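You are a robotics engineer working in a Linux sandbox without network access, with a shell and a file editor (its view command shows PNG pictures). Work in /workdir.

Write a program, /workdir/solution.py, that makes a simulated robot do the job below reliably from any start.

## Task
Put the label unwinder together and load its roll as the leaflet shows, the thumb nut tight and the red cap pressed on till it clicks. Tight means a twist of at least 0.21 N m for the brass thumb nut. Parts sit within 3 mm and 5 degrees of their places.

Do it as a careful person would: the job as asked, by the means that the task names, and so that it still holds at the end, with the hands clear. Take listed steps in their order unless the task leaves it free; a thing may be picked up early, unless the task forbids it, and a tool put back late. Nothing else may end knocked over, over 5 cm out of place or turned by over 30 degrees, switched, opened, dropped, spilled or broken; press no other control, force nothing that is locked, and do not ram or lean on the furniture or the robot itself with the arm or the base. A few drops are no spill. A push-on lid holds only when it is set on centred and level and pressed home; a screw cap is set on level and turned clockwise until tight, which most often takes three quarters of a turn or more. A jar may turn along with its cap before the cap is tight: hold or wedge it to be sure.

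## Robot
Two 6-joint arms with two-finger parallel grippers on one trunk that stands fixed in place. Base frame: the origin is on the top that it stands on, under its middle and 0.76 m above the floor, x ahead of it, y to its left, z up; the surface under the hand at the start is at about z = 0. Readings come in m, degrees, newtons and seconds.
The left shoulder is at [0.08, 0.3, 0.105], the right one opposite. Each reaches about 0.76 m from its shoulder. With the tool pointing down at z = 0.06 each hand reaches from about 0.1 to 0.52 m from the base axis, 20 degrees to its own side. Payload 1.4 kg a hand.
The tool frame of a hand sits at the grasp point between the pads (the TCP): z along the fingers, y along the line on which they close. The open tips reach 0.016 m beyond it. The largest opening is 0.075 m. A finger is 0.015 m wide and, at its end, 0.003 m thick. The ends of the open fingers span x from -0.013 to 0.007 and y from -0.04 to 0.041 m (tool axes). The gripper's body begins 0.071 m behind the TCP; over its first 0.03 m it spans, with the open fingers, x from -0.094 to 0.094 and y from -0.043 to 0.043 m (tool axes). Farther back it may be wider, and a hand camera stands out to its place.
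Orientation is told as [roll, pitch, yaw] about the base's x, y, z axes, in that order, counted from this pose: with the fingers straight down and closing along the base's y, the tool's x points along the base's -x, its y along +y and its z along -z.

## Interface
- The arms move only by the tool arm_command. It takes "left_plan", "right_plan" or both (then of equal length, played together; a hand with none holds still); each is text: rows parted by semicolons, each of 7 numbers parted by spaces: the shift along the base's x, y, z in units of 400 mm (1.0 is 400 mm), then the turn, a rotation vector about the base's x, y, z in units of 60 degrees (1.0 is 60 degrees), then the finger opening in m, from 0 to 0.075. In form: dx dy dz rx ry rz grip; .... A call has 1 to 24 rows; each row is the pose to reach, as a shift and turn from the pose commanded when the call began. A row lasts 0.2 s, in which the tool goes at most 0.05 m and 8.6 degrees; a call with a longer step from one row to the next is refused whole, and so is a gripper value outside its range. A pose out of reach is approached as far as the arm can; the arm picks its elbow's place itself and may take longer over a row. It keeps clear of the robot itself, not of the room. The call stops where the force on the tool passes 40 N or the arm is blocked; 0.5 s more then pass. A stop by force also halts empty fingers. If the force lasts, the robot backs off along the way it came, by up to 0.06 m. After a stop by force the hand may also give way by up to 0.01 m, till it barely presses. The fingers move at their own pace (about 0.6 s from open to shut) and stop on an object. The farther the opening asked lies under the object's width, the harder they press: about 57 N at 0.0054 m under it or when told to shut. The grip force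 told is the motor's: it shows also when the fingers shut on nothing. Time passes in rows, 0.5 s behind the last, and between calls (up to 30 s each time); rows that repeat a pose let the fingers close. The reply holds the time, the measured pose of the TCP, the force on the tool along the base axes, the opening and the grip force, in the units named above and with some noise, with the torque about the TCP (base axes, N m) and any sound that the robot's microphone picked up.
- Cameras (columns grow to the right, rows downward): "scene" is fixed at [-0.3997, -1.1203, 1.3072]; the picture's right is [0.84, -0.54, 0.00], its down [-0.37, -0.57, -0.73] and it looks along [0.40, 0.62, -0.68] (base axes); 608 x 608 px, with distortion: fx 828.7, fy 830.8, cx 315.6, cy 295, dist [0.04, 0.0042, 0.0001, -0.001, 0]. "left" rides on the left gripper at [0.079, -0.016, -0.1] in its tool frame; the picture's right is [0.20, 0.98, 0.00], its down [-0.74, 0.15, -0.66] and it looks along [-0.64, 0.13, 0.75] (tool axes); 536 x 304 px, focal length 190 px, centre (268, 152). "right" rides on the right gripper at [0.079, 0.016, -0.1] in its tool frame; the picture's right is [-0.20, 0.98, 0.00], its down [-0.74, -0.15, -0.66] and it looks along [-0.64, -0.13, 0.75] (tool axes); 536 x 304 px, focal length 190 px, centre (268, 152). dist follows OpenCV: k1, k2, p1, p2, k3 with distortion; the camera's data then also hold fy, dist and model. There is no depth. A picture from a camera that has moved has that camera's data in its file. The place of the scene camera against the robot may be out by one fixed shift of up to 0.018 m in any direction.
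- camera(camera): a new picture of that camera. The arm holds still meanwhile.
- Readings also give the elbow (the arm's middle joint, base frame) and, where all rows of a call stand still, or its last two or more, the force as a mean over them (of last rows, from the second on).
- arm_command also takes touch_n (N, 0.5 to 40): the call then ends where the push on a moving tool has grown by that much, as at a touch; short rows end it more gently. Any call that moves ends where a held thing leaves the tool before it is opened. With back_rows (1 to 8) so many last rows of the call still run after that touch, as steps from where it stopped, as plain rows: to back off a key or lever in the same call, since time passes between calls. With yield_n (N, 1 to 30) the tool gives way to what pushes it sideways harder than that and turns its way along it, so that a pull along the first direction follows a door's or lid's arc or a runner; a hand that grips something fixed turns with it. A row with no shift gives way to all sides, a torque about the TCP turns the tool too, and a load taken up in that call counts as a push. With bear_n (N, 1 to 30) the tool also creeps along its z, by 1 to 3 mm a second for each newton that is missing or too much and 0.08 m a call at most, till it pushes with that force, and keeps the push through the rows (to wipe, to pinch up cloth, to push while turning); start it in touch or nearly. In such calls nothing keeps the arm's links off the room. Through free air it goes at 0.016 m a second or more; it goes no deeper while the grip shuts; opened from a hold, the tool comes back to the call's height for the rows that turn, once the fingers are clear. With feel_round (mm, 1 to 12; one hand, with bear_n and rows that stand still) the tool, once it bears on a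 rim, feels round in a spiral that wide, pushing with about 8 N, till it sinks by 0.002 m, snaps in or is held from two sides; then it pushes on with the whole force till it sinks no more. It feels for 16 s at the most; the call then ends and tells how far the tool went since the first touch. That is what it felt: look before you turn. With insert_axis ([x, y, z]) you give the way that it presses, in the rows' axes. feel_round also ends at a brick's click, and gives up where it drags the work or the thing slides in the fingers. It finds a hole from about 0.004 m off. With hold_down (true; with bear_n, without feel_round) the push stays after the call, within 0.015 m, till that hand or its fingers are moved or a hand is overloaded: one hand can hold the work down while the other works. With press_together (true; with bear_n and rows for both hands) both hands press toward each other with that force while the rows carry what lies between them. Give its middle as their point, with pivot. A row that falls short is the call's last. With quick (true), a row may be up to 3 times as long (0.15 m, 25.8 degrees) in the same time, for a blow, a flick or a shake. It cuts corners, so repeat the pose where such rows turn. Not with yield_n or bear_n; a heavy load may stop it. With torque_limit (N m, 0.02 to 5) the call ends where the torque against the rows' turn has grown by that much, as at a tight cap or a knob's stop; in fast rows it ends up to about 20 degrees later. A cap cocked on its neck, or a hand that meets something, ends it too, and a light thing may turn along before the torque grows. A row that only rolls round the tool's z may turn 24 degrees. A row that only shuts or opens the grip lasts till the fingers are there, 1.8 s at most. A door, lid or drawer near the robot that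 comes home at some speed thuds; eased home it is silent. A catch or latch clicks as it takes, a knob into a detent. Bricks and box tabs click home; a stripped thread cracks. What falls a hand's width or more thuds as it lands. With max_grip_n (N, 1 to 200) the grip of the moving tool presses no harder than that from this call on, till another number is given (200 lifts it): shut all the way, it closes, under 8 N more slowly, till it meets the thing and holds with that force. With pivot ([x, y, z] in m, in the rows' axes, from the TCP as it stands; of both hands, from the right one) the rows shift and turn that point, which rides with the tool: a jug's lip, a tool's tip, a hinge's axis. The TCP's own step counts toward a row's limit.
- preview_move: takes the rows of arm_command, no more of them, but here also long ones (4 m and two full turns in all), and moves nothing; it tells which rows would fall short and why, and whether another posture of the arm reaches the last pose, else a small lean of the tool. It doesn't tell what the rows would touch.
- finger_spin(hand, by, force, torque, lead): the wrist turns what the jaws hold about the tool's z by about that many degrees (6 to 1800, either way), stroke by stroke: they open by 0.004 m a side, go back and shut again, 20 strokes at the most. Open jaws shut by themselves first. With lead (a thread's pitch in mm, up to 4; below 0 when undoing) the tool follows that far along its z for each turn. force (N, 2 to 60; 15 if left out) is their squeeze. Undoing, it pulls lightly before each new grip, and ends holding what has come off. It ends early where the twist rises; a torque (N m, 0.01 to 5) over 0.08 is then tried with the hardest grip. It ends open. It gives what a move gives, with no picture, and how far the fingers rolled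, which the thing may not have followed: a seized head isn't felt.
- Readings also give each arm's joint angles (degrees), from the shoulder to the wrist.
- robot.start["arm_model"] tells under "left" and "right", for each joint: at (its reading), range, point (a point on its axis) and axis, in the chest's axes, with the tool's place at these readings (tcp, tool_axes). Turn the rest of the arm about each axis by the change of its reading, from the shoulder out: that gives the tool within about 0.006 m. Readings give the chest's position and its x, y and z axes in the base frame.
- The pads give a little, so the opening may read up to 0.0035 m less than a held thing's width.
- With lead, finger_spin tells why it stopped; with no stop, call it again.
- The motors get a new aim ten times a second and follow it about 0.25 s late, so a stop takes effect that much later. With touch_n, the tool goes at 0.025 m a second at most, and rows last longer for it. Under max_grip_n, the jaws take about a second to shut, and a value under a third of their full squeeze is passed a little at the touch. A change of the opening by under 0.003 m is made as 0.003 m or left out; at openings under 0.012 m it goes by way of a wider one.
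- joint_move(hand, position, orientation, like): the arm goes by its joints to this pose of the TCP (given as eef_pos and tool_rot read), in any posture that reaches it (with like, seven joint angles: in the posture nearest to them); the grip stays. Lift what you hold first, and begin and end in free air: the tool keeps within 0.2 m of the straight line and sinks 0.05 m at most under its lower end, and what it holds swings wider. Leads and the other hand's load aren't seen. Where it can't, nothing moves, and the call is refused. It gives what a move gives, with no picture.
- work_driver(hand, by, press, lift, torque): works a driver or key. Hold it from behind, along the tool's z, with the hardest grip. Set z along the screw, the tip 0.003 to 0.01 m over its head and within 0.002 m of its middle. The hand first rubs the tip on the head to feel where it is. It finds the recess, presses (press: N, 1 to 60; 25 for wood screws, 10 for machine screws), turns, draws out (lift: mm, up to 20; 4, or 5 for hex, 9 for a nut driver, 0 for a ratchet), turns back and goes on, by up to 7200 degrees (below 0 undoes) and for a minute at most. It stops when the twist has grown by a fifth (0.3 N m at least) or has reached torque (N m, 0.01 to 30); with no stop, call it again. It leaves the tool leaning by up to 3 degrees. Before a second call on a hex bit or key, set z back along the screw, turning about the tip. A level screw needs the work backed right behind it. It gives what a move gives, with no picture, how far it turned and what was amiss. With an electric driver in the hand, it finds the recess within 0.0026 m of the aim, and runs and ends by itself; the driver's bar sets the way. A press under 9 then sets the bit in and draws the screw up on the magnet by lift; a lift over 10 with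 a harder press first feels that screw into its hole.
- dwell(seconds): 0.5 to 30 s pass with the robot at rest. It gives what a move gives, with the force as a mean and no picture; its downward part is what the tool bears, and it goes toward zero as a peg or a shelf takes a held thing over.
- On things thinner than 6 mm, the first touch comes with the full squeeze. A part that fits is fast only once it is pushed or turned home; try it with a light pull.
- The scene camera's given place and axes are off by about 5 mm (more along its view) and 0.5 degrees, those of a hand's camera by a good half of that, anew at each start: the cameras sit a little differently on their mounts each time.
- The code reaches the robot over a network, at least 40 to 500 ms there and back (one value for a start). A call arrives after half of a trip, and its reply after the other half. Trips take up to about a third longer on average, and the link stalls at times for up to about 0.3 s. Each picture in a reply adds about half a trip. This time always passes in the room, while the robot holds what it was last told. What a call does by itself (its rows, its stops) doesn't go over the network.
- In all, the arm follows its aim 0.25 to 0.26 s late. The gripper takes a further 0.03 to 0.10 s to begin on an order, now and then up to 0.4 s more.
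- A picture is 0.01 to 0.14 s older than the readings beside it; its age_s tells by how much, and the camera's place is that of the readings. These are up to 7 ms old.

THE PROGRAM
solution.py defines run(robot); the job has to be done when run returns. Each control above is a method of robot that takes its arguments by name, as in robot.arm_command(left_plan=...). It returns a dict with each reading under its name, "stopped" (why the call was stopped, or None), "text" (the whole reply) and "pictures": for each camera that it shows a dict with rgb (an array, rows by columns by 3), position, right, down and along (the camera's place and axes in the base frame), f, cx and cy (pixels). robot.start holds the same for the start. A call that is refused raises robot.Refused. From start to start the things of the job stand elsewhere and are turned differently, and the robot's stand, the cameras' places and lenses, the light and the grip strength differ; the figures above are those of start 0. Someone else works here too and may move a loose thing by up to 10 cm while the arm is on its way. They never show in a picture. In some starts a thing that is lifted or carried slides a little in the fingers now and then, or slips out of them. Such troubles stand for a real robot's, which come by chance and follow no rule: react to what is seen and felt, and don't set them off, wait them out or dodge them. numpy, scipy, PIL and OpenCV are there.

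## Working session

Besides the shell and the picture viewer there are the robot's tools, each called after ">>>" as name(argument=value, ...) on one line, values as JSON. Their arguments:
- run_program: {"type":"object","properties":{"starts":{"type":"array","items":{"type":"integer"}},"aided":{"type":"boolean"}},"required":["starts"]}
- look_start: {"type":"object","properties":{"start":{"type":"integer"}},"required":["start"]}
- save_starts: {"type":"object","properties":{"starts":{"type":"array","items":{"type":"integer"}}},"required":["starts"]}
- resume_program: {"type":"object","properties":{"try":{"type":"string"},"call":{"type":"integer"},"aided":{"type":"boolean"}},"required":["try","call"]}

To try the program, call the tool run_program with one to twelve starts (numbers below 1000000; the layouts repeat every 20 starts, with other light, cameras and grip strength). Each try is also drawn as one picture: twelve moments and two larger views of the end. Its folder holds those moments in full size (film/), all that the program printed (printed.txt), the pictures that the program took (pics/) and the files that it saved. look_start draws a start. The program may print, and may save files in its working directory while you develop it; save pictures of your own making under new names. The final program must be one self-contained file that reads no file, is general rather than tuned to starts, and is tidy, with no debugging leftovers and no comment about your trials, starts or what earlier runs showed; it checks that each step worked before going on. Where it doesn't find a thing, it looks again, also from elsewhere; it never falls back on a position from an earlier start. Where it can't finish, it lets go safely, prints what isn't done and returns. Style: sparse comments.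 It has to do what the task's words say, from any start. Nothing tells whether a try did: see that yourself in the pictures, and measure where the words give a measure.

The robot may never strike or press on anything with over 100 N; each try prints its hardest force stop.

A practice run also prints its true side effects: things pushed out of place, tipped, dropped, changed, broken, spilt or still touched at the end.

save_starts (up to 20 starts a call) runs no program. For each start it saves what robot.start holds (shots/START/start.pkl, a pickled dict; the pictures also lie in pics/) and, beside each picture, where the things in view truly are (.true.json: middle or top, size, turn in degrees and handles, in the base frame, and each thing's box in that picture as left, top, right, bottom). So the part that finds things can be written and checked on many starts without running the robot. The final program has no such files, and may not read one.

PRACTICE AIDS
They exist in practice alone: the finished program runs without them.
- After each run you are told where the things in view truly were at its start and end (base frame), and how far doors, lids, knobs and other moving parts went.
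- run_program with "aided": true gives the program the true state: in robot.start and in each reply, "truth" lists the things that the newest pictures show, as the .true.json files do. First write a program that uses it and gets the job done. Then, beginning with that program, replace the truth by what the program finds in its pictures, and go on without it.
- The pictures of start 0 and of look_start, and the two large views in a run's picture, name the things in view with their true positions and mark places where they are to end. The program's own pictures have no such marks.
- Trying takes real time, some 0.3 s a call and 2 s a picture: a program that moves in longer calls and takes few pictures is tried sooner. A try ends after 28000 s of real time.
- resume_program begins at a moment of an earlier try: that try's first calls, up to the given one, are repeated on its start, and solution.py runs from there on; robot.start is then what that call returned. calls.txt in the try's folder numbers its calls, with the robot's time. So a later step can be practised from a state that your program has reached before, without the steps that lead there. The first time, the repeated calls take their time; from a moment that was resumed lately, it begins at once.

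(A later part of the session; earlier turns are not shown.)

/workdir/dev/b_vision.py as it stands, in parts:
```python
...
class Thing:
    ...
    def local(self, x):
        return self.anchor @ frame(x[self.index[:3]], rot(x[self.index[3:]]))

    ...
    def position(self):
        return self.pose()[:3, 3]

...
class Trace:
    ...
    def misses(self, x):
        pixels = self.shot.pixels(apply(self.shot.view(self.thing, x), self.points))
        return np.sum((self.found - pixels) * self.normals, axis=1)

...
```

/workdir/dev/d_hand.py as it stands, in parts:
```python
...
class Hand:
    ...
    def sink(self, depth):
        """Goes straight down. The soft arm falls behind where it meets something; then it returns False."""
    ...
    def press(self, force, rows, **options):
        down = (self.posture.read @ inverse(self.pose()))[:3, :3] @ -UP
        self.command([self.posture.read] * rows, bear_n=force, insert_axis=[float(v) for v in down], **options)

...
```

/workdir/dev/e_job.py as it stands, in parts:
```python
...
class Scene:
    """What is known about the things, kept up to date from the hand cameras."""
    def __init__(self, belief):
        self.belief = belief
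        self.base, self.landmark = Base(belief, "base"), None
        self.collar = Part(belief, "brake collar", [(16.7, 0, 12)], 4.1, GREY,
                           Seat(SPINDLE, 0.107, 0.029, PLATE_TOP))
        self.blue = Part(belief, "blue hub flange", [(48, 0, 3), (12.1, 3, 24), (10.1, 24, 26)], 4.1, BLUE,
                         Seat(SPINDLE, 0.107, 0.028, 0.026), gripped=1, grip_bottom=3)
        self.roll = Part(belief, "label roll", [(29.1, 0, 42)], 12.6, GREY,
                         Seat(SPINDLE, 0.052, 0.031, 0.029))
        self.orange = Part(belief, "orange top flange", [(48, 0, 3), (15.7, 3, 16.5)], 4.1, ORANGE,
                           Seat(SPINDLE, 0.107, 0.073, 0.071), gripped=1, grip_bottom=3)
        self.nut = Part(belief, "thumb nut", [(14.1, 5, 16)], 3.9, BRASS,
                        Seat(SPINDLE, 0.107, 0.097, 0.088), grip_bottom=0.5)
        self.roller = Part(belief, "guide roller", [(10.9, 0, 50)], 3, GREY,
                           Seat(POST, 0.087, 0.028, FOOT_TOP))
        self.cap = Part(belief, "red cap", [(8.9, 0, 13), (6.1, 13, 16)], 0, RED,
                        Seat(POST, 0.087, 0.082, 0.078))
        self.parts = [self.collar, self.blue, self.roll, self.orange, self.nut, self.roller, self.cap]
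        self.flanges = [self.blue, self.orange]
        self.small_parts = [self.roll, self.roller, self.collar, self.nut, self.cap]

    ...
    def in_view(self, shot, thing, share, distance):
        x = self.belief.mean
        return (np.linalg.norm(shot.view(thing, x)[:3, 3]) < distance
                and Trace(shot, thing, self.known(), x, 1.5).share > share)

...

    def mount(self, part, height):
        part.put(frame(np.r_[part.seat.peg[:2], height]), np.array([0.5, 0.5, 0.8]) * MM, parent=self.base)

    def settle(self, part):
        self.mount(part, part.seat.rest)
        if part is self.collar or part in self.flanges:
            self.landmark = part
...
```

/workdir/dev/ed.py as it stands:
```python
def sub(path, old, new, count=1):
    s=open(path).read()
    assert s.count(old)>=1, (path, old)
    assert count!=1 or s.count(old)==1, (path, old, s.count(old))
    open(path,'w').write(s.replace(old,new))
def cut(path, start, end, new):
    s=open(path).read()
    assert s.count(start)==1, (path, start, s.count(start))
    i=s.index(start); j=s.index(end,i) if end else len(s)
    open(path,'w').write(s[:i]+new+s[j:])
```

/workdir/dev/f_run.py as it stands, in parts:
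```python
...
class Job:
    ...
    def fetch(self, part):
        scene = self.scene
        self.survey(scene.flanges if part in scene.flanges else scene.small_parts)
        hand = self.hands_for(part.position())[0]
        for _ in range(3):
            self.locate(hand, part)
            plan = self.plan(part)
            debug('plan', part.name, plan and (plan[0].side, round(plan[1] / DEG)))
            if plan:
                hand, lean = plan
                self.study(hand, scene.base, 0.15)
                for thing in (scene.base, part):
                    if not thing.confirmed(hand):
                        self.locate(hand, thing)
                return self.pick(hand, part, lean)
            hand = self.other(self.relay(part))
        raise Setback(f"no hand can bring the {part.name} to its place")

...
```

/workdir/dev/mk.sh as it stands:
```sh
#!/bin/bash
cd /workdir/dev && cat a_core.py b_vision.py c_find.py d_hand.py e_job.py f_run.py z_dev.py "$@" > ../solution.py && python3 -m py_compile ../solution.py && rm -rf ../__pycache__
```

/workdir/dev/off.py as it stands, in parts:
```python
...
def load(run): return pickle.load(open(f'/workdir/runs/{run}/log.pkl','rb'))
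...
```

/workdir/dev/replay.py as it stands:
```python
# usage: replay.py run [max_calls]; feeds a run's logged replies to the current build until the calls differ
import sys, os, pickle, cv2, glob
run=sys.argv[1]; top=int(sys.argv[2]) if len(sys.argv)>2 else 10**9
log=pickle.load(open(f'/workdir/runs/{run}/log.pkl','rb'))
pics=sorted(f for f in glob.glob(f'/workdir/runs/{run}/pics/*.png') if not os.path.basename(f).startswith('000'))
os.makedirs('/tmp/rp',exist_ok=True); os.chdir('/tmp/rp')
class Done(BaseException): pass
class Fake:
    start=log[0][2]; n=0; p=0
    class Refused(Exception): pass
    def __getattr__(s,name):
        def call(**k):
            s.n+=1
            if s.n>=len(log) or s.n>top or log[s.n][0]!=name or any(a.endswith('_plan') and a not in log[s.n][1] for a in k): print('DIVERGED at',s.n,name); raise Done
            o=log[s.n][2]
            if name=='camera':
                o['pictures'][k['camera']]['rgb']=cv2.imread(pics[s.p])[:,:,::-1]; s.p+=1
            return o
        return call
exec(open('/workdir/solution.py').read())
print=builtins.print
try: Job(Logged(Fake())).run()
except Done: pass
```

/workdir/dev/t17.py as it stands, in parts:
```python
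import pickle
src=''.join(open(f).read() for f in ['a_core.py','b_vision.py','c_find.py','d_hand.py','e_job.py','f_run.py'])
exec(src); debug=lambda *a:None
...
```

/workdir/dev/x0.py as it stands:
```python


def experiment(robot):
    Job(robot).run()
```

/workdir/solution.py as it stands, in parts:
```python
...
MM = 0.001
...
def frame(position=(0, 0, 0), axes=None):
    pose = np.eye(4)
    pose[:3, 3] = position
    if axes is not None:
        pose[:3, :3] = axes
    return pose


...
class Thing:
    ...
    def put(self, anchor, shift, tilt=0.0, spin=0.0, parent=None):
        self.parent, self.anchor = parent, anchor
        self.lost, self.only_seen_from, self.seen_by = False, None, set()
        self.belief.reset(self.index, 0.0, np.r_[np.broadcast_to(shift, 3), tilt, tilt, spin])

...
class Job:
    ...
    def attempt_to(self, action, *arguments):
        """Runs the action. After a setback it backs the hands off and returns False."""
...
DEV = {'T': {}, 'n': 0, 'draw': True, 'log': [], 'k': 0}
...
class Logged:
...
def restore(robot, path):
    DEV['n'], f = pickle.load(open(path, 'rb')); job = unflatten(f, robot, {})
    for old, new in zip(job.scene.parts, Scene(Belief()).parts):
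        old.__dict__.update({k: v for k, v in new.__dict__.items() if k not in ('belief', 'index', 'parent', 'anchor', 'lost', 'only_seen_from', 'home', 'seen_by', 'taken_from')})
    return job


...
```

View /tmp/v.png

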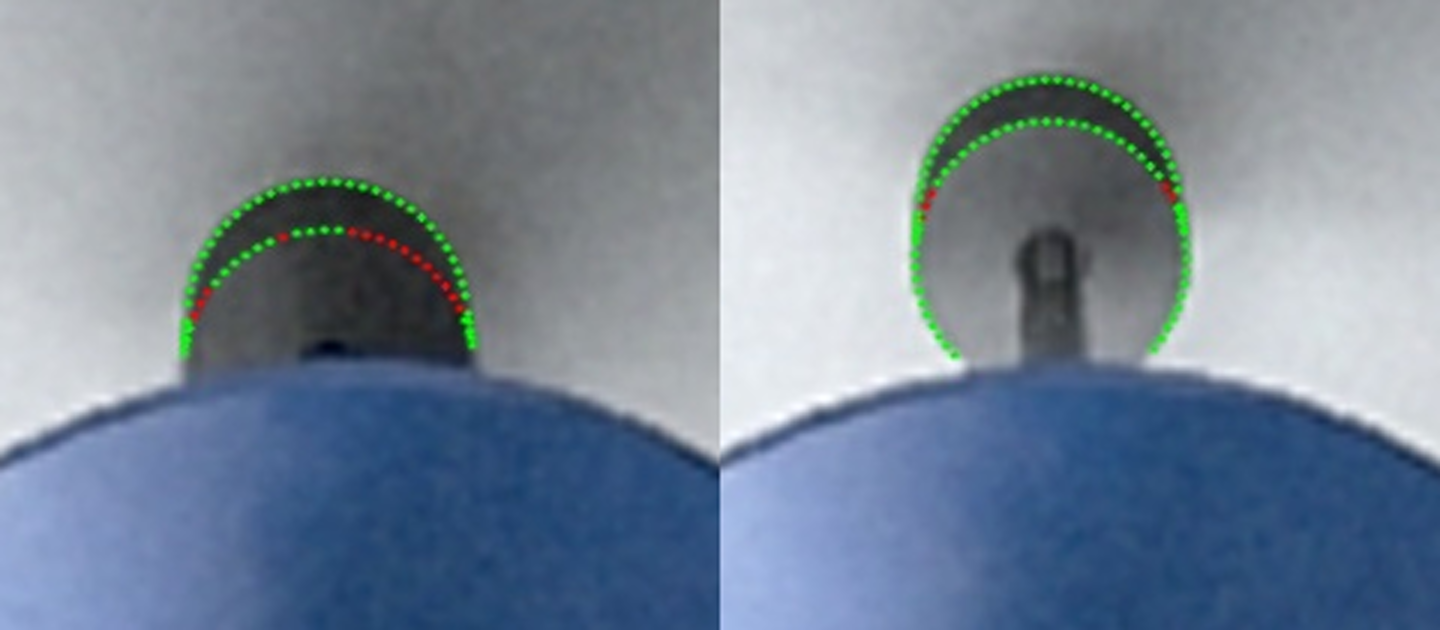

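```bash
cd /workdir/dev && python3 - <<'E'
from ed import *
sub('e_job.py', '''    def mount(self, part, height):
        part.put(frame(np.r_[part.seat.peg[:2], height]), np.array([0.5, 0.5, 0.8]) * MM, parent=self.base)

    def settle(self, part):
        self.mount(part, part.seat.rest)
''', '''    def mount(self, part, height, play=(0.5, 0.5, 0.8)):
        part.put(frame(np.r_[part.seat.peg[:2], height]), np.array(play) * MM, parent=self.base)

    def settle(self, part):
        self.mount(part, part.seat.rest, (0.25, 0.25, 0.25))
''')
E
./mk.sh x0.py && python3 replay.py 019_start4 400 | grep -E "re 77|aim blue|DIVER|base FAIL|Setback" | cut -c1-170 | head -20
cat > rs.py <<'E'
# usage: rs.py run checkpoint [max_calls]; replays from a checkpoint with the current build
import sys, os, pickle, cv2, glob
run, cp = sys.argv[1:3]; top=int(sys.argv[3]) if len(sys.argv)>3 else 10**9
log=pickle.load(open(f'/workdir/runs/{run}/log.pkl','rb'))
pics=sorted(f for f in glob.glob(f'/workdir/runs/{run}/pics/*.png') if not os.path.basename(f).startswith('000'))
os.makedirs('/tmp/rp',exist_ok=True); os.chdir('/tmp/rp')
class Done(BaseException): pass
class Fake:
    start=log[0][2]; n=0; p=0
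    class Refused(Exception): pass
    def __getattr__(s,name):
        def call(**k):
            s.n+=1
            if s.n>=len(log) or s.n>top or log[s.n][0]!=name or any(a.endswith('_plan') and a not in log[s.n][1] for a in k): print('DIVERGED at',s.n,name); raise Done
            o=log[s.n][2]
            if name=='camera':
                o['pictures'][k['camera']]['rgb']=cv2.imread(pics[s.p])[:,:,::-1]; s.p+=1
            return o
        return call
exec(open('/workdir/solution.py').read())
print=builtins.print
fake=Fake(); job=restore(Logged(fake), f'/workdir/runs/{run}/state_{cp}.pkl')
fake.n=DEV['n']; fake.p=sum(1 for e in log[1:fake.n+1] if e[0]=='camera')
sc=job.scene; k=[p.name.split()[-2] for p in sc.parts].index(cp)
for p in sc.parts[:k+1]: sc.settle(p)
try:
    for p in sc.parts[k+1:]:
        while not job.attempt_to(job.install, p): job.attempt+=1
        job.attempt=0
except Done: pass
E
for s in 4 6 0; do python3 rs.py 019_start$s top | grep -E "re 77|aim|DIVER|base FAIL|Setback" | cut -c1-170 | head -14; done
```

```text
Setback: the blue hub flange is not where it was.
#137 track brake collar OK sup 0.94 sh 0.72 su 2.9 re 77.0 [ 328.4 -195.3   14. ] true [0.333, -0.191, 0.02] 0
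#137 aim blue hub flange [ 3.4  0.3 27.6] tilt [-0.5 -0.2] F [-0.3 -0.6  0.8] op 0.023
#139 track brake collar OK sup 0.87 sh 0.61 su 1.3 re 77.0 [ 328.3 -195.3   14. ] true [0.333, -0.191, 0.02] 0
#139 aim blue hub flange [ 3.2 -1.  10.8] tilt [-0.1  0.2] F [1.1 0.  1.1] op 0.023
#141 track brake collar OK sup 0.86 sh 0.58 su 0.8 re 77.0 [ 328.3 -195.2   14.1] true [0.333, -0.191, 0.02] 0
#141 aim blue hub flange [ 3.  -0.5  5.9] tilt [-0.1  0. ] F [ 1.5  0.4 -0.1] op 0.023
#143 track brake collar OK sup 0.79 sh 0.56 su 1.1 re 77.0 [ 328.3 -195.2   14.1] true [0.333, -0.191, 0.02] 0
#143 aim blue hub flange [ 2.1 -0.3  4.2] tilt [-0.1  0.1] F [ 1.5  0.1 -0.4] op 0.023
#145 track brake collar OK sup 0.83 sh 0.56 su 0.5 re 77.0 [ 328.4 -195.2   14.2] true [0.333, -0.191, 0.02] 0
#145 aim blue hub flange [ 2.  -0.3  4.1] tilt [-0.1  0.1] F [ 1.1 -0.1 -0.1] op 0.023
#147 track brake collar OK sup 0.79 sh 0.56 su 1.1 re 77.0 [ 328.3 -195.2   14.2] true [0.333, -0.191, 0.02] 0
#147 aim blue hub flange [1.9 0.6 4.5] tilt [-0.1 -0.1] F [ 0.  -0.3 -0.3] op 0.023
DIVERGED at 151 arm_commandTraceback (most recent call last):
  File "/workdir/dev/rs.py", line 22, in <module>
    fake=Fake(); job=restore(Logged(fake), f'/workdir/runs/{run}/state_{cp}.pkl')
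                     ~~~~~~~^^^^^^^^^^^^^^^^^^^^^^^^^^^^^^^^^^^^^^^^^^^^^^^^^^^^^
  File "<string>", line 1626, in restore
FileNotFoundError: [Errno 2] No such file or directory: '/workdir/runs/<function run at 0x7ffb25997380>/state_top.pkl'
Traceback (most recent call last):
  File "/workdir/dev/rs.py", line 22, in <module>
    fake=Fake(); job=restore(Logged(fake), f'/workdir/runs/{run}/state_{cp}.pkl')
                     ~~~~~~~^^^^^^^^^^^^^^^^^^^^^^^^^^^^^^^^^^^^^^^^^^^^^^^^^^^^^
  File "<string>", line 1626, in restore
FileNotFoundError: [Errno 2] No such file or directory: '/workdir/runs/<function run at 0x7f423d8d2e80>/state_top.pkl'
Traceback (most recent call last):
  File "/workdir/dev/rs.py", line 22, in <module>
    fake=Fake(); job=restore(Logged(fake), f'/workdir/runs/{run}/state_{cp}.pkl')
                     ~~~~~~~^^^^^^^^^^^^^^^^^^^^^^^^^^^^^^^^^^^^^^^^^^^^^^^^^^^^^
  File "<string>", line 1626, in restore
FileNotFoundError: [Errno 2] No such file or directory: '/workdir/runs/<function run at 0x7fcbce7eed40>/state_top.pkl'
```

```bash
cd /workdir/dev && sed -i 's/^run, cp = /folder, cp = /; s/{run}/{folder}/g' rs.py && for s in 4 6 0 10; do python3 rs.py 019_start$s top | grep -E "re 77|aim|DIVER|base FAIL|Setback" | cut -c1-170 | head -10; done
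```

```text
#334 track orange top flange OK sup 0.72 sh 0.87 su 2.2 re 77.0 [ 330.1 -194.3   71.2] true [0.333, -0.191, 0.079] 0
#334 aim thumb nut [ 0.6  1.3 25.9] tilt [-0.2 -0.4] F [-0.1  1.   0.2] op 0.0275
DIVERGED at 336 camera
#197 track orange top flange OK sup 0.79 sh 0.82 su 2.7 re 77.0 [ 218.8 -104.1   71.2] true [0.228, -0.104, 0.079] 0
#197 aim thumb nut [ 0.4  0.4 26.3] tilt [ 0.1 -0. ] F [ 1.4  2.1 -0.1] op 0.0278
#199 track orange top flange OK sup 0.97 sh 0.42 su 1.1 re 77.0 [ 218.7 -104.1   71.2] true [0.228, -0.104, 0.079] 0
#199 aim thumb nut [-27.2 -49.7  27. ] tilt [0.3 0.2] F [ 0.1  0.4 -0.4] op 0.0275
#201 track orange top flange OK sup 0.84 sh 0.81 su 1.3 re 77.0 [ 218.7 -104.1   71.3] true [0.228, -0.104, 0.079] 0
#201 aim thumb nut [ 0.6 -3.  25.1] tilt [0.7 0.6] F [-1.2 -1.6 -2.7] op 0.0275
#203 track orange top flange OK sup 0.97 sh 0.44 su 0.7 re 77.0 [ 218.7 -104.1   71.4] true [0.228, -0.104, 0.079] 0
#203 aim thumb nut [-25.5 -49.   25.8] tilt [0.3 0.9] F [-0.1  1.5  0.2] op 0.0275
#205 track orange top flange OK sup 0.84 sh 0.81 su 2.0 re 77.0 [ 218.7 -104.1   71.5] true [0.228, -0.104, 0.079] 0
#205 aim thumb nut [ 0.1 -3.7 24. ] tilt [0.4 0.4] F [-1.5 -2.1 -3. ] op 0.0275
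#206 track orange top flange OK sup 0.92 sh 0.85 su 1.4 re 77.0 [153.1  41.5  71.1] true [0.144, 0.041, 0.079] 0
#206 aim thumb nut [-1.  -0.6 23.9] tilt [-0.1  0.1] F [-1.6 -2.7 -2.2] op 0.0278
#208 track orange top flange OK sup 0.86 sh 0.83 su 0.7 re 77.0 [153.1  41.5  71.2] true [0.144, 0.041, 0.079] 0
#208 aim thumb nut [-0.6  0.9 14.7] tilt [-0.   0.2] F [-0.3  0.  -0.4] op 0.0278
#210 track orange top flange OK sup 0.89 sh 0.82 su 1.1 re 77.0 [153.1  41.4  71.3] true [0.144, 0.041, 0.079] 0
#210 aim thumb nut [-0.2  1.8  6.7] tilt [0.  0.3] F [0.2 0.4 0.7] op 0.0278
#212 track orange top flange OK sup 0.90 sh 0.77 su 2.2 re 77.0 [153.1  41.4  71.4] true [0.144, 0.041, 0.079] 0
#212 aim thumb nut [-0.8 -0.5  1.3] tilt [0.4 0.7] F [1.7 2.7 0.1] op 0.0278
#214 track orange top flange OK sup 0.85 sh 0.79 su 1.1 re 77.0 [153.1  41.4  71.4] true [0.144, 0.041, 0.079] 0
#214 aim thumb nut [0.1 0.8 3. ] tilt [-0.1  0.1] F [ 0.8  0.7 -0.4] op 0.0278
#186 track orange top flange OK sup 0.81 sh 0.82 su 2.9 re 77.0 [ 271.7 -118.3   71.4] true [0.285, -0.118, 0.079] 0
#186 aim thumb nut [ 0.5 -0.8 25.7] tilt [0.2 0.2] F [-2.2 -1.6 -2. ] op 0.0277
#188 track orange top flange OK sup 0.92 sh 0.77 su 1.8 re 77.0 [ 271.7 -118.4   71.6] true [0.285, -0.118, 0.079] 0
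#188 aim thumb nut [ 0.3  0.6 12. ] tilt [0.6 0.3] F [0.7 1.6 1.3] op 0.0277
#190 track orange top flange OK sup 0.87 sh 0.75 su 1.6 re 77.0 [ 271.6 -118.5   71.8] true [0.285, -0.118, 0.079] 0
#190 aim thumb nut [-0.6  0.1  5.3] tilt [0.2 0.3] F [ 1.3  1.4 -0.2] op 0.0277
DIVERGED at 192 arm_command
```

```bash
cd /workdir/dev && python3 rs.py 019_start4 top >/dev/null; cd /tmp/rp && python3 -c "
import cv2
a=cv2.imread('fit_334_flange.jpg')[0:560,500:1100]
cv2.imwrite('/tmp/v.png',cv2.resize(a,None,fx=2,fy=2,interpolation=cv2.INTER_CUBIC))"; python3 - <<'E'
import json,glob
f=sorted(glob.glob('/workdir/shots/0/**/*scene*.true.json',recursive=True))[0]
for t in json.load(open(f)): print({k:v for k,v in t.items() if k!='box'})
E
```

```text
Traceback (most recent call last):
  File "<stdin>", line 3, in <module>
AttributeError: 'str' object has no attribute 'items'
```

View /tmp/v.png

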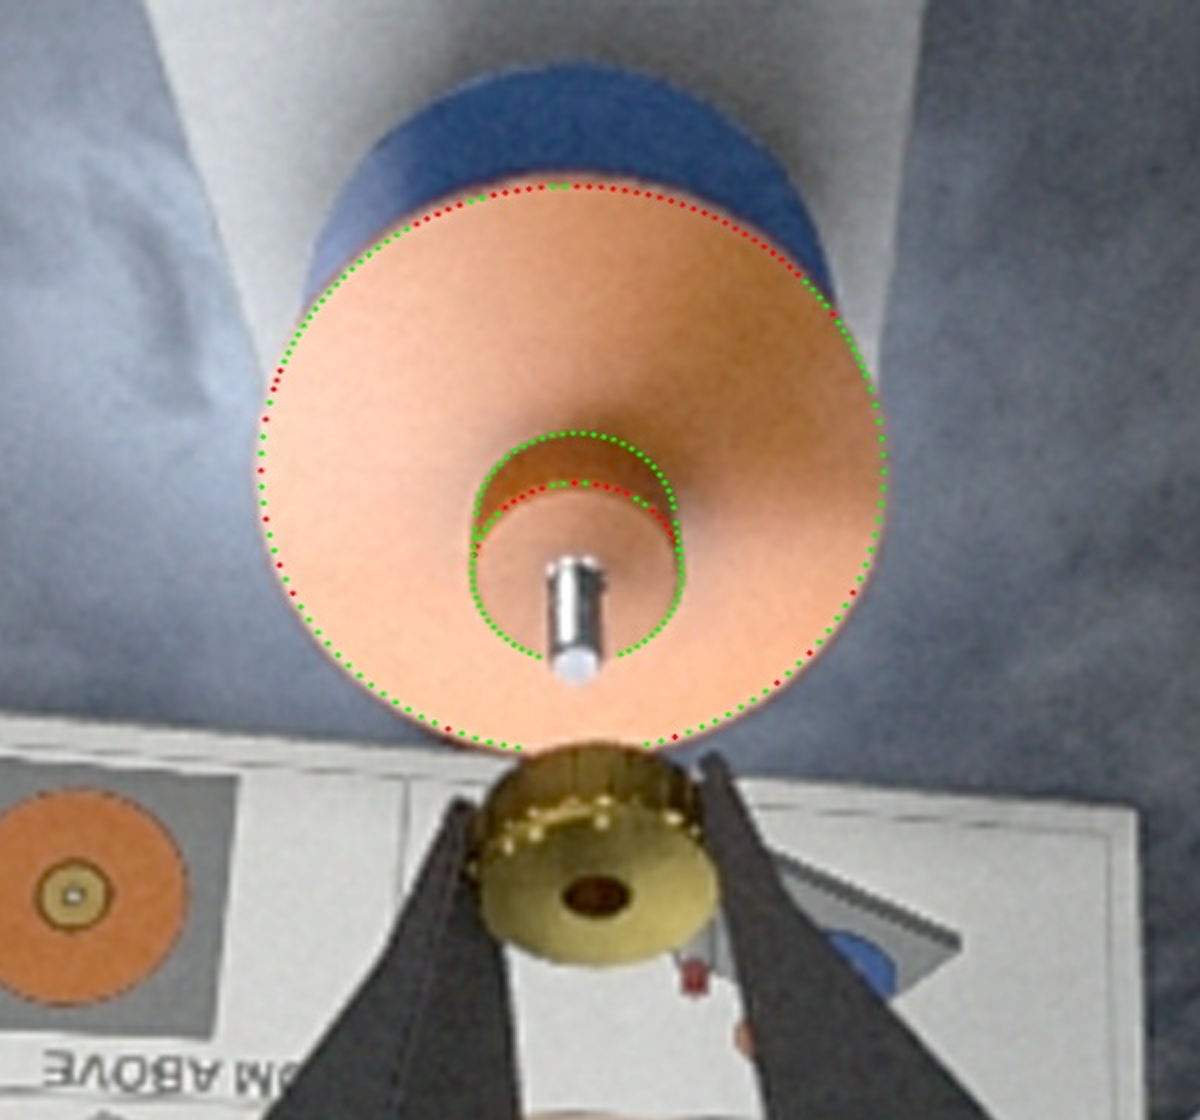

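```bash
cd /workdir/dev && cat > t20.py <<'E'
import sys, subprocess
src=open('rs.py').read()
head, tail = src.split("fake=Fake()")
exec(head)
DEV['draw']=False
import copy
old=Scene.track_landmark
def tl(self, shot):
    part=self.landmark
    if part is not None and not self.base.lost and self.in_view(shot, part, 0.3, 0.3):
        fit=self.fit(shot, part, 2.5); t=fit.trace; m=t.misses(fit.x)
        # outward sign: compare with growing the radius
        P=t.points.copy(); r=np.linalg.norm(P[:,:2],axis=1); t.points=P+np.c_[P[:,:2]/r[:,None],0*r]*MM; d=m-t.misses(fit.x); t.points=P
        out=[]
        for g in np.unique(t.group):
            k=(t.group==g)&(t.strength>3)
            if k.sum()>8: out.append('g%d r%.1f z%.0f %+.2f'%(g, r[k].mean()*1e3, P[k,2].mean()*1e3, np.median(m[k]/d[k])))
        builtins.print('DIM', part.name[:6], 'z %.1f'%(part.local(fit.x)[2,3]*1e3), ' | '.join(out))
    return old(self, shot)
Scene.track_landmark=tl
exec("fake=Fake()"+tail)
E
for s in 4 6 0 10 13 15; do for cp in hub top; do python3 t20.py 019_start$s $cp | grep DIM | head -4; done; done
```

```text
DIM orange z 71.2 g0 r48.0 z3 +0.99 | g1 r48.0 z3 +0.69 | g2 r15.7 z17 +0.23 | g3 r15.7 z17 -0.74 | g4 r15.7 z3 +0.13
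DIM blue h z 26.0 g0 r48.0 z3 +0.41 | g1 r48.0 z3 +0.47 | g2 r12.1 z24 +0.31 | g3 r12.1 z24 +0.53 | g4 r12.1 z3 -0.14 | g7 r10.1 z26 -0.36 | g8 r10.1 z26 +0.10
DIM blue h z 26.1 g0 r48.0 z3 +0.37 | g1 r48.0 z3 +0.28 | g3 r12.1 z24 +0.47 | g4 r12.1 z3 -0.27 | g8 r10.1 z26 -0.07
DIM blue h z 26.2 g0 r48.0 z3 +0.43 | g1 r48.0 z3 +0.42
DIM blue h z 26.2 g0 r48.0 z3 +0.45 | g1 r48.0 z3 +0.39
DIM orange z 71.2 g0 r48.0 z3 +0.66 | g1 r48.0 z3 +0.56 | g2 r15.7 z17 +0.48 | g3 r15.7 z17 -0.74 | g4 r15.7 z3 +0.10
DIM orange z 71.2 g0 r48.0 z3 +0.48 | g1 r48.0 z3 +0.26 | g4 r15.7 z3 +0.29
DIM orange z 71.3 g0 r48.0 z3 +0.49 | g1 r48.0 z3 +0.50 | g2 r15.7 z16 +0.49 | g3 r15.7 z17 -0.74 | g4 r15.7 z3 +0.06
DIM orange z 71.4 g0 r48.0 z3 +0.50 | g1 r48.0 z3 +0.21 | g4 r15.7 z3 -0.39
DIM blue h z 26.0 g0 r48.0 z3 +0.20 | g1 r48.0 z3 +0.27 | g2 r12.1 z24 +0.07 | g3 r12.1 z24 +0.41 | g4 r12.1 z3 -0.03 | g7 r10.1 z26 +1.27 | g8 r10.1 z26 -0.06
DIM blue h z 26.1 g0 r48.0 z3 +0.18 | g1 r48.0 z3 +0.24 | g2 r12.1 z24 +0.05 | g3 r12.1 z24 +0.31 | g4 r12.1 z3 -0.04 | g7 r10.1 z26 +1.05 | g8 r10.1 z26 -0.08
DIM blue h z 26.2 g0 r48.0 z3 +0.16 | g1 r48.0 z3 +0.35 | g4 r12.1 z3 -0.03
DIM blue h z 26.3 g0 r48.0 z3 +0.16 | g1 r48.0 z3 +0.23
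DIM orange z 71.1 g0 r48.0 z3 +0.42 | g1 r48.0 z3 +0.05 | g2 r15.7 z17 +0.44 | g3 r15.7 z17 +0.21 | g4 r15.7 z3 -0.00
DIM orange z 71.2 g0 r48.0 z3 +0.33 | g1 r48.0 z3 +0.06 | g2 r15.7 z16 +0.37 | g3 r15.7 z17 +0.45 | g4 r15.7 z3 -0.02
DIM orange z 71.3 g0 r48.0 z3 +0.34 | g1 r48.0 z3 +0.06 | g2 r15.7 z17 +0.13 | g3 r15.7 z16 +0.53 | g4 r15.7 z3 +0.02
DIM orange z 71.4 g0 r48.0 z3 +0.33 | g1 r48.0 z3 +0.03 | g2 r15.7 z17 -0.06 | g3 r15.7 z16 +0.50 | g4 r15.7 z3 -0.02
DIM blue h z 26.1 g0 r48.0 z3 +0.45 | g1 r48.0 z3 +0.42 | g2 r12.1 z24 +0.18 | g3 r12.1 z24 +0.57 | g4 r12.1 z3 -0.03 | g7 r10.1 z26 +1.39 | g8 r10.1 z26 +0.04
DIM blue h z 26.2 g0 r48.0 z3 +0.35 | g1 r48.0 z3 +0.29 | g3 r12.1 z24 +0.32 | g4 r12.1 z3 -0.17 | g8 r10.1 z26 -0.13
DIM blue h z 26.2 g0 r48.0 z3 +0.34 | g1 r48.0 z3 +0.37
DIM orange z 71.4 g0 r48.0 z3 +0.61 | g1 r48.0 z3 +0.46 | g2 r15.7 z17 +0.44 | g3 r15.7 z17 -0.74 | g4 r15.7 z3 +0.15
DIM orange z 71.6 g0 r48.0 z3 +0.64 | g1 r48.0 z3 +0.32 | g2 r15.7 z17 +0.45 | g3 r15.7 z16 +0.29 | g4 r15.7 z3 +0.06
DIM orange z 71.8 g0 r48.0 z3 +0.53 | g1 r48.0 z3 +0.20 | g2 r15.7 z17 +0.22 | g3 r15.7 z17 +0.52 | g4 r15.7 z3 -0.01
DIM blue h z 26.1 g0 r48.0 z3 +0.55 | g1 r48.0 z3 +0.52 | g2 r12.1 z24 +0.17 | g3 r12.1 z24 -2.15 | g4 r12.1 z3 +0.16 | g7 r10.1 z26 -0.13 | g8 r10.1 z26 +0.37
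DIM blue h z 26.2 g0 r48.0 z3 +0.51 | g1 r48.0 z3 +0.37 | g3 r12.1 z24 +0.60 | g4 r12.1 z3 +0.00 | g8 r10.1 z26 +0.12
DIM blue h z 26.4 g0 r48.0 z3 +0.46 | g1 r48.0 z3 +0.32
DIM blue h z 26.5 g0 r48.0 z3 +0.53 | g1 r48.0 z3 +0.09
DIM orange z 71.2 g0 r48.0 z3 +0.71 | g1 r48.0 z3 +0.56 | g2 r15.7 z16 -0.56 | g3 r15.7 z17 -0.83 | g4 r15.7 z3 +0.13
DIM orange z 71.4 g0 r48.0 z3 +0.61 | g1 r48.0 z3 +0.41 | g2 r15.7 z16 +0.58 | g3 r15.7 z17 -0.74 | g4 r15.7 z3 +0.13
DIM orange z 71.5 g0 r48.0 z3 +0.60 | g1 r48.0 z3 +0.30 | g2 r15.7 z17 +0.50 | g3 r15.7 z16 +0.44 | g4 r15.7 z3 +0.09
DIM orange z 71.6 g0 r48.0 z3 +0.59 | g1 r48.0 z3 +0.28 | g2 r15.7 z16 +0.52 | g3 r15.7 z17 +0.40 | g4 r15.7 z3 +0.07
DIM blue h z 26.1 g0 r48.0 z3 +0.42 | g1 r48.0 z3 +0.37 | g2 r12.1 z24 +0.20 | g3 r12.1 z24 +0.42 | g4 r12.1 z3 -0.10 | g7 r10.1 z26 -0.08 | g8 r10.1 z26 +0.04
DIM blue h z 26.2 g0 r48.0 z3 +0.24 | g1 r48.0 z3 +0.33 | g3 r12.1 z24 +0.39 | g4 r12.1 z3 -0.09 | g8 r10.1 z26 +0.04
DIM blue h z 26.3 g0 r48.0 z3 +0.27 | g1 r48.0 z3 +0.15
DIM blue h z 26.3 g0 r48.0 z3 +0.31 | g1 r48.0 z3 +0.20
DIM orange z 71.1 g0 r48.0 z3 +0.51 | g1 r48.0 z3 +0.43 | g2 r15.7 z17 -0.73 | g3 r15.7 z17 -0.77 | g4 r15.7 z3 +0.31
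DIM orange z 71.3 g0 r48.0 z3 +0.40 | g1 r48.0 z3 +0.34 | g2 r15.7 z17 +0.36 | g3 r15.7 z17 -0.83 | g4 r15.7 z3 +0.20
DIM orange z 71.5 g0 r48.0 z3 +0.26 | g1 r48.0 z3 +0.28 | g2 r15.7 z16 +0.44 | g3 r15.7 z17 -0.82 | g4 r15.7 z3 +0.26
DIM orange z 71.5 g0 r48.0 z3 +0.33 | g1 r48.0 z3 +0.27 | g3 r15.7 z17 -0.18 | g4 r15.7 z3 +0.12
```

```bash
cd /workdir/dev && python3 - <<'E'
from ed import *
sub('e_job.py', '[(48, 0, 3), (12.1, 3, 24), (10.1, 24, 26)]', '[(48.4, 0, 3), (12.2, 3, 24), (10.1, 24, 26)]')
sub('e_job.py', '[(48, 0, 3), (15.7, 3, 16.5)]', '[(48.4, 0, 3), (15.9, 3, 16.8)]')
sub('f_run.py', '''        for _ in range(3):
            if not hand.sink(part.position()[2] - seat.release):
                if part.position()[2] > seat.release + 3 * MM:
                    hand.press(5, 2, feel_round=4)
''', '''        for spiral in (4, 6):
            if not hand.sink(part.position()[2] - seat.release):
                if part.position()[2] > seat.release + 3 * MM:
                    hand.press(5, 2, feel_round=spiral)
''')
E
grep -h -A3 "feel_round" /workdir/runs/01[789]_start*/debug.txt | grep -E "feel_round|low" | sed -E "s/.*feel_round': 4\} t [0-9.]+ (F \[[^]]*\]).*STOP (.{0,60}).*/FEEL \1 \2/" | cut -c1-150 | head -40
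```

```text
FEEL F [1.0, -1.1, 4.1] None ['the right tool went since the first touch: [-0.0026, 
#61 low brake collar [-2.3  0.2 -1.4] tilt [-2.1 -0.2] F [ 2.  -0.4  1.1] op 0.0323
FEEL F [-1.4, -0.8, 6.2] None ['the left tool went since the first touch: [0.0001, -0
#112 low blue hub flange [ 1.7  0.2 -1.4] tilt [0.3 1.5] F [-1.5  0.9  2.5] op 0.023
FEEL F [-0.3, 0.8, -2.4] stopped in row 2 (right hand): it sank and bears again, or i
#209 low thumb nut [-1.6 -0.8  0.9] tilt [ 0.4 -0.4] F [1.2 1.3 2.3] op 0.0283
FEEL F [-0.5, 1.0, 7.5] None ['the right tool went since the first touch: [0.0014, -
#151 low blue hub flange [ 2.2 -1.  81.7] tilt [-1.7 -1.5] F [-1.1 -0.1  1.6] op 0.023
FEEL F [-0.2, 0.6, 6.3] None ['the right tool went since the first touch: [0.0006, -
#155 low blue hub flange [ 2.8 -1.5 81.3] tilt [-0.  -1.4] F [-1.5 -0.5  2.1] op 0.023
FEEL F [-1.9, 1.2, 7.9] None ['the right tool went since the first touch: [0.0003, -
#159 low blue hub flange [ 4.1 -3.  81.2] tilt [ 0.3 -1.3] F [-2.6  0.2  2.1] op 0.023
FEEL F [-0.9, 1.8, 9.2] None ['the right tool went since the first touch: [0.0002, 0
#173 low blue hub flange [-0.  -0.  81.6] tilt [-0.3 -1.6] F [-1.4  0.5  2.1] op 0.023
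FEEL F [-0.1, -1.4, 5.3] None ['the right tool went since the first touch: [0.0017, -
#177 low blue hub flange [ 1.3 -0.4 81.6] tilt [-2.  -0.5] F [-1.5 -0.8  3. ] op 0.023
FEEL F [-0.3, 0.4, 5.9] None ['the right tool went since the first touch: [0.0014, -
#181 low blue hub flange [ 2.8 -2.4 81.3] tilt [-0.8 -1.5] F [-1.2  0.4  2.9] op 0.023
FEEL F [-2.0, 0.0, 4.3] None ['the right tool went since the first touch: [0.001, -0
#195 low blue hub flange [ 0.2 -2.9 82.5] tilt [-2.3 -1.8] F [-0.5 -0.1  3. ] op 0.023
FEEL F [-0.3, 0.1, 0.1] stopped in row 2 (right hand): it sank and bears again, or i
#199 low blue hub flange [-4.3 -1.2  2.2] tilt [-3.7  0.4] F [0.1 0.4 3.5] op 0.023
```

```bash
cd /workdir/dev && ./mk.sh x0.py && python3 replay.py 019_start13 120 | tail -2 | cut -c1-150
```

```text
#69 track blue hub flange OK sup 0.91 sh 1.00 su 0.7 re 2.5 [278.3 264.2   2.9] true [0.271, 0.262, 0.017] 0
DIVERGED at 71 arm_command
```

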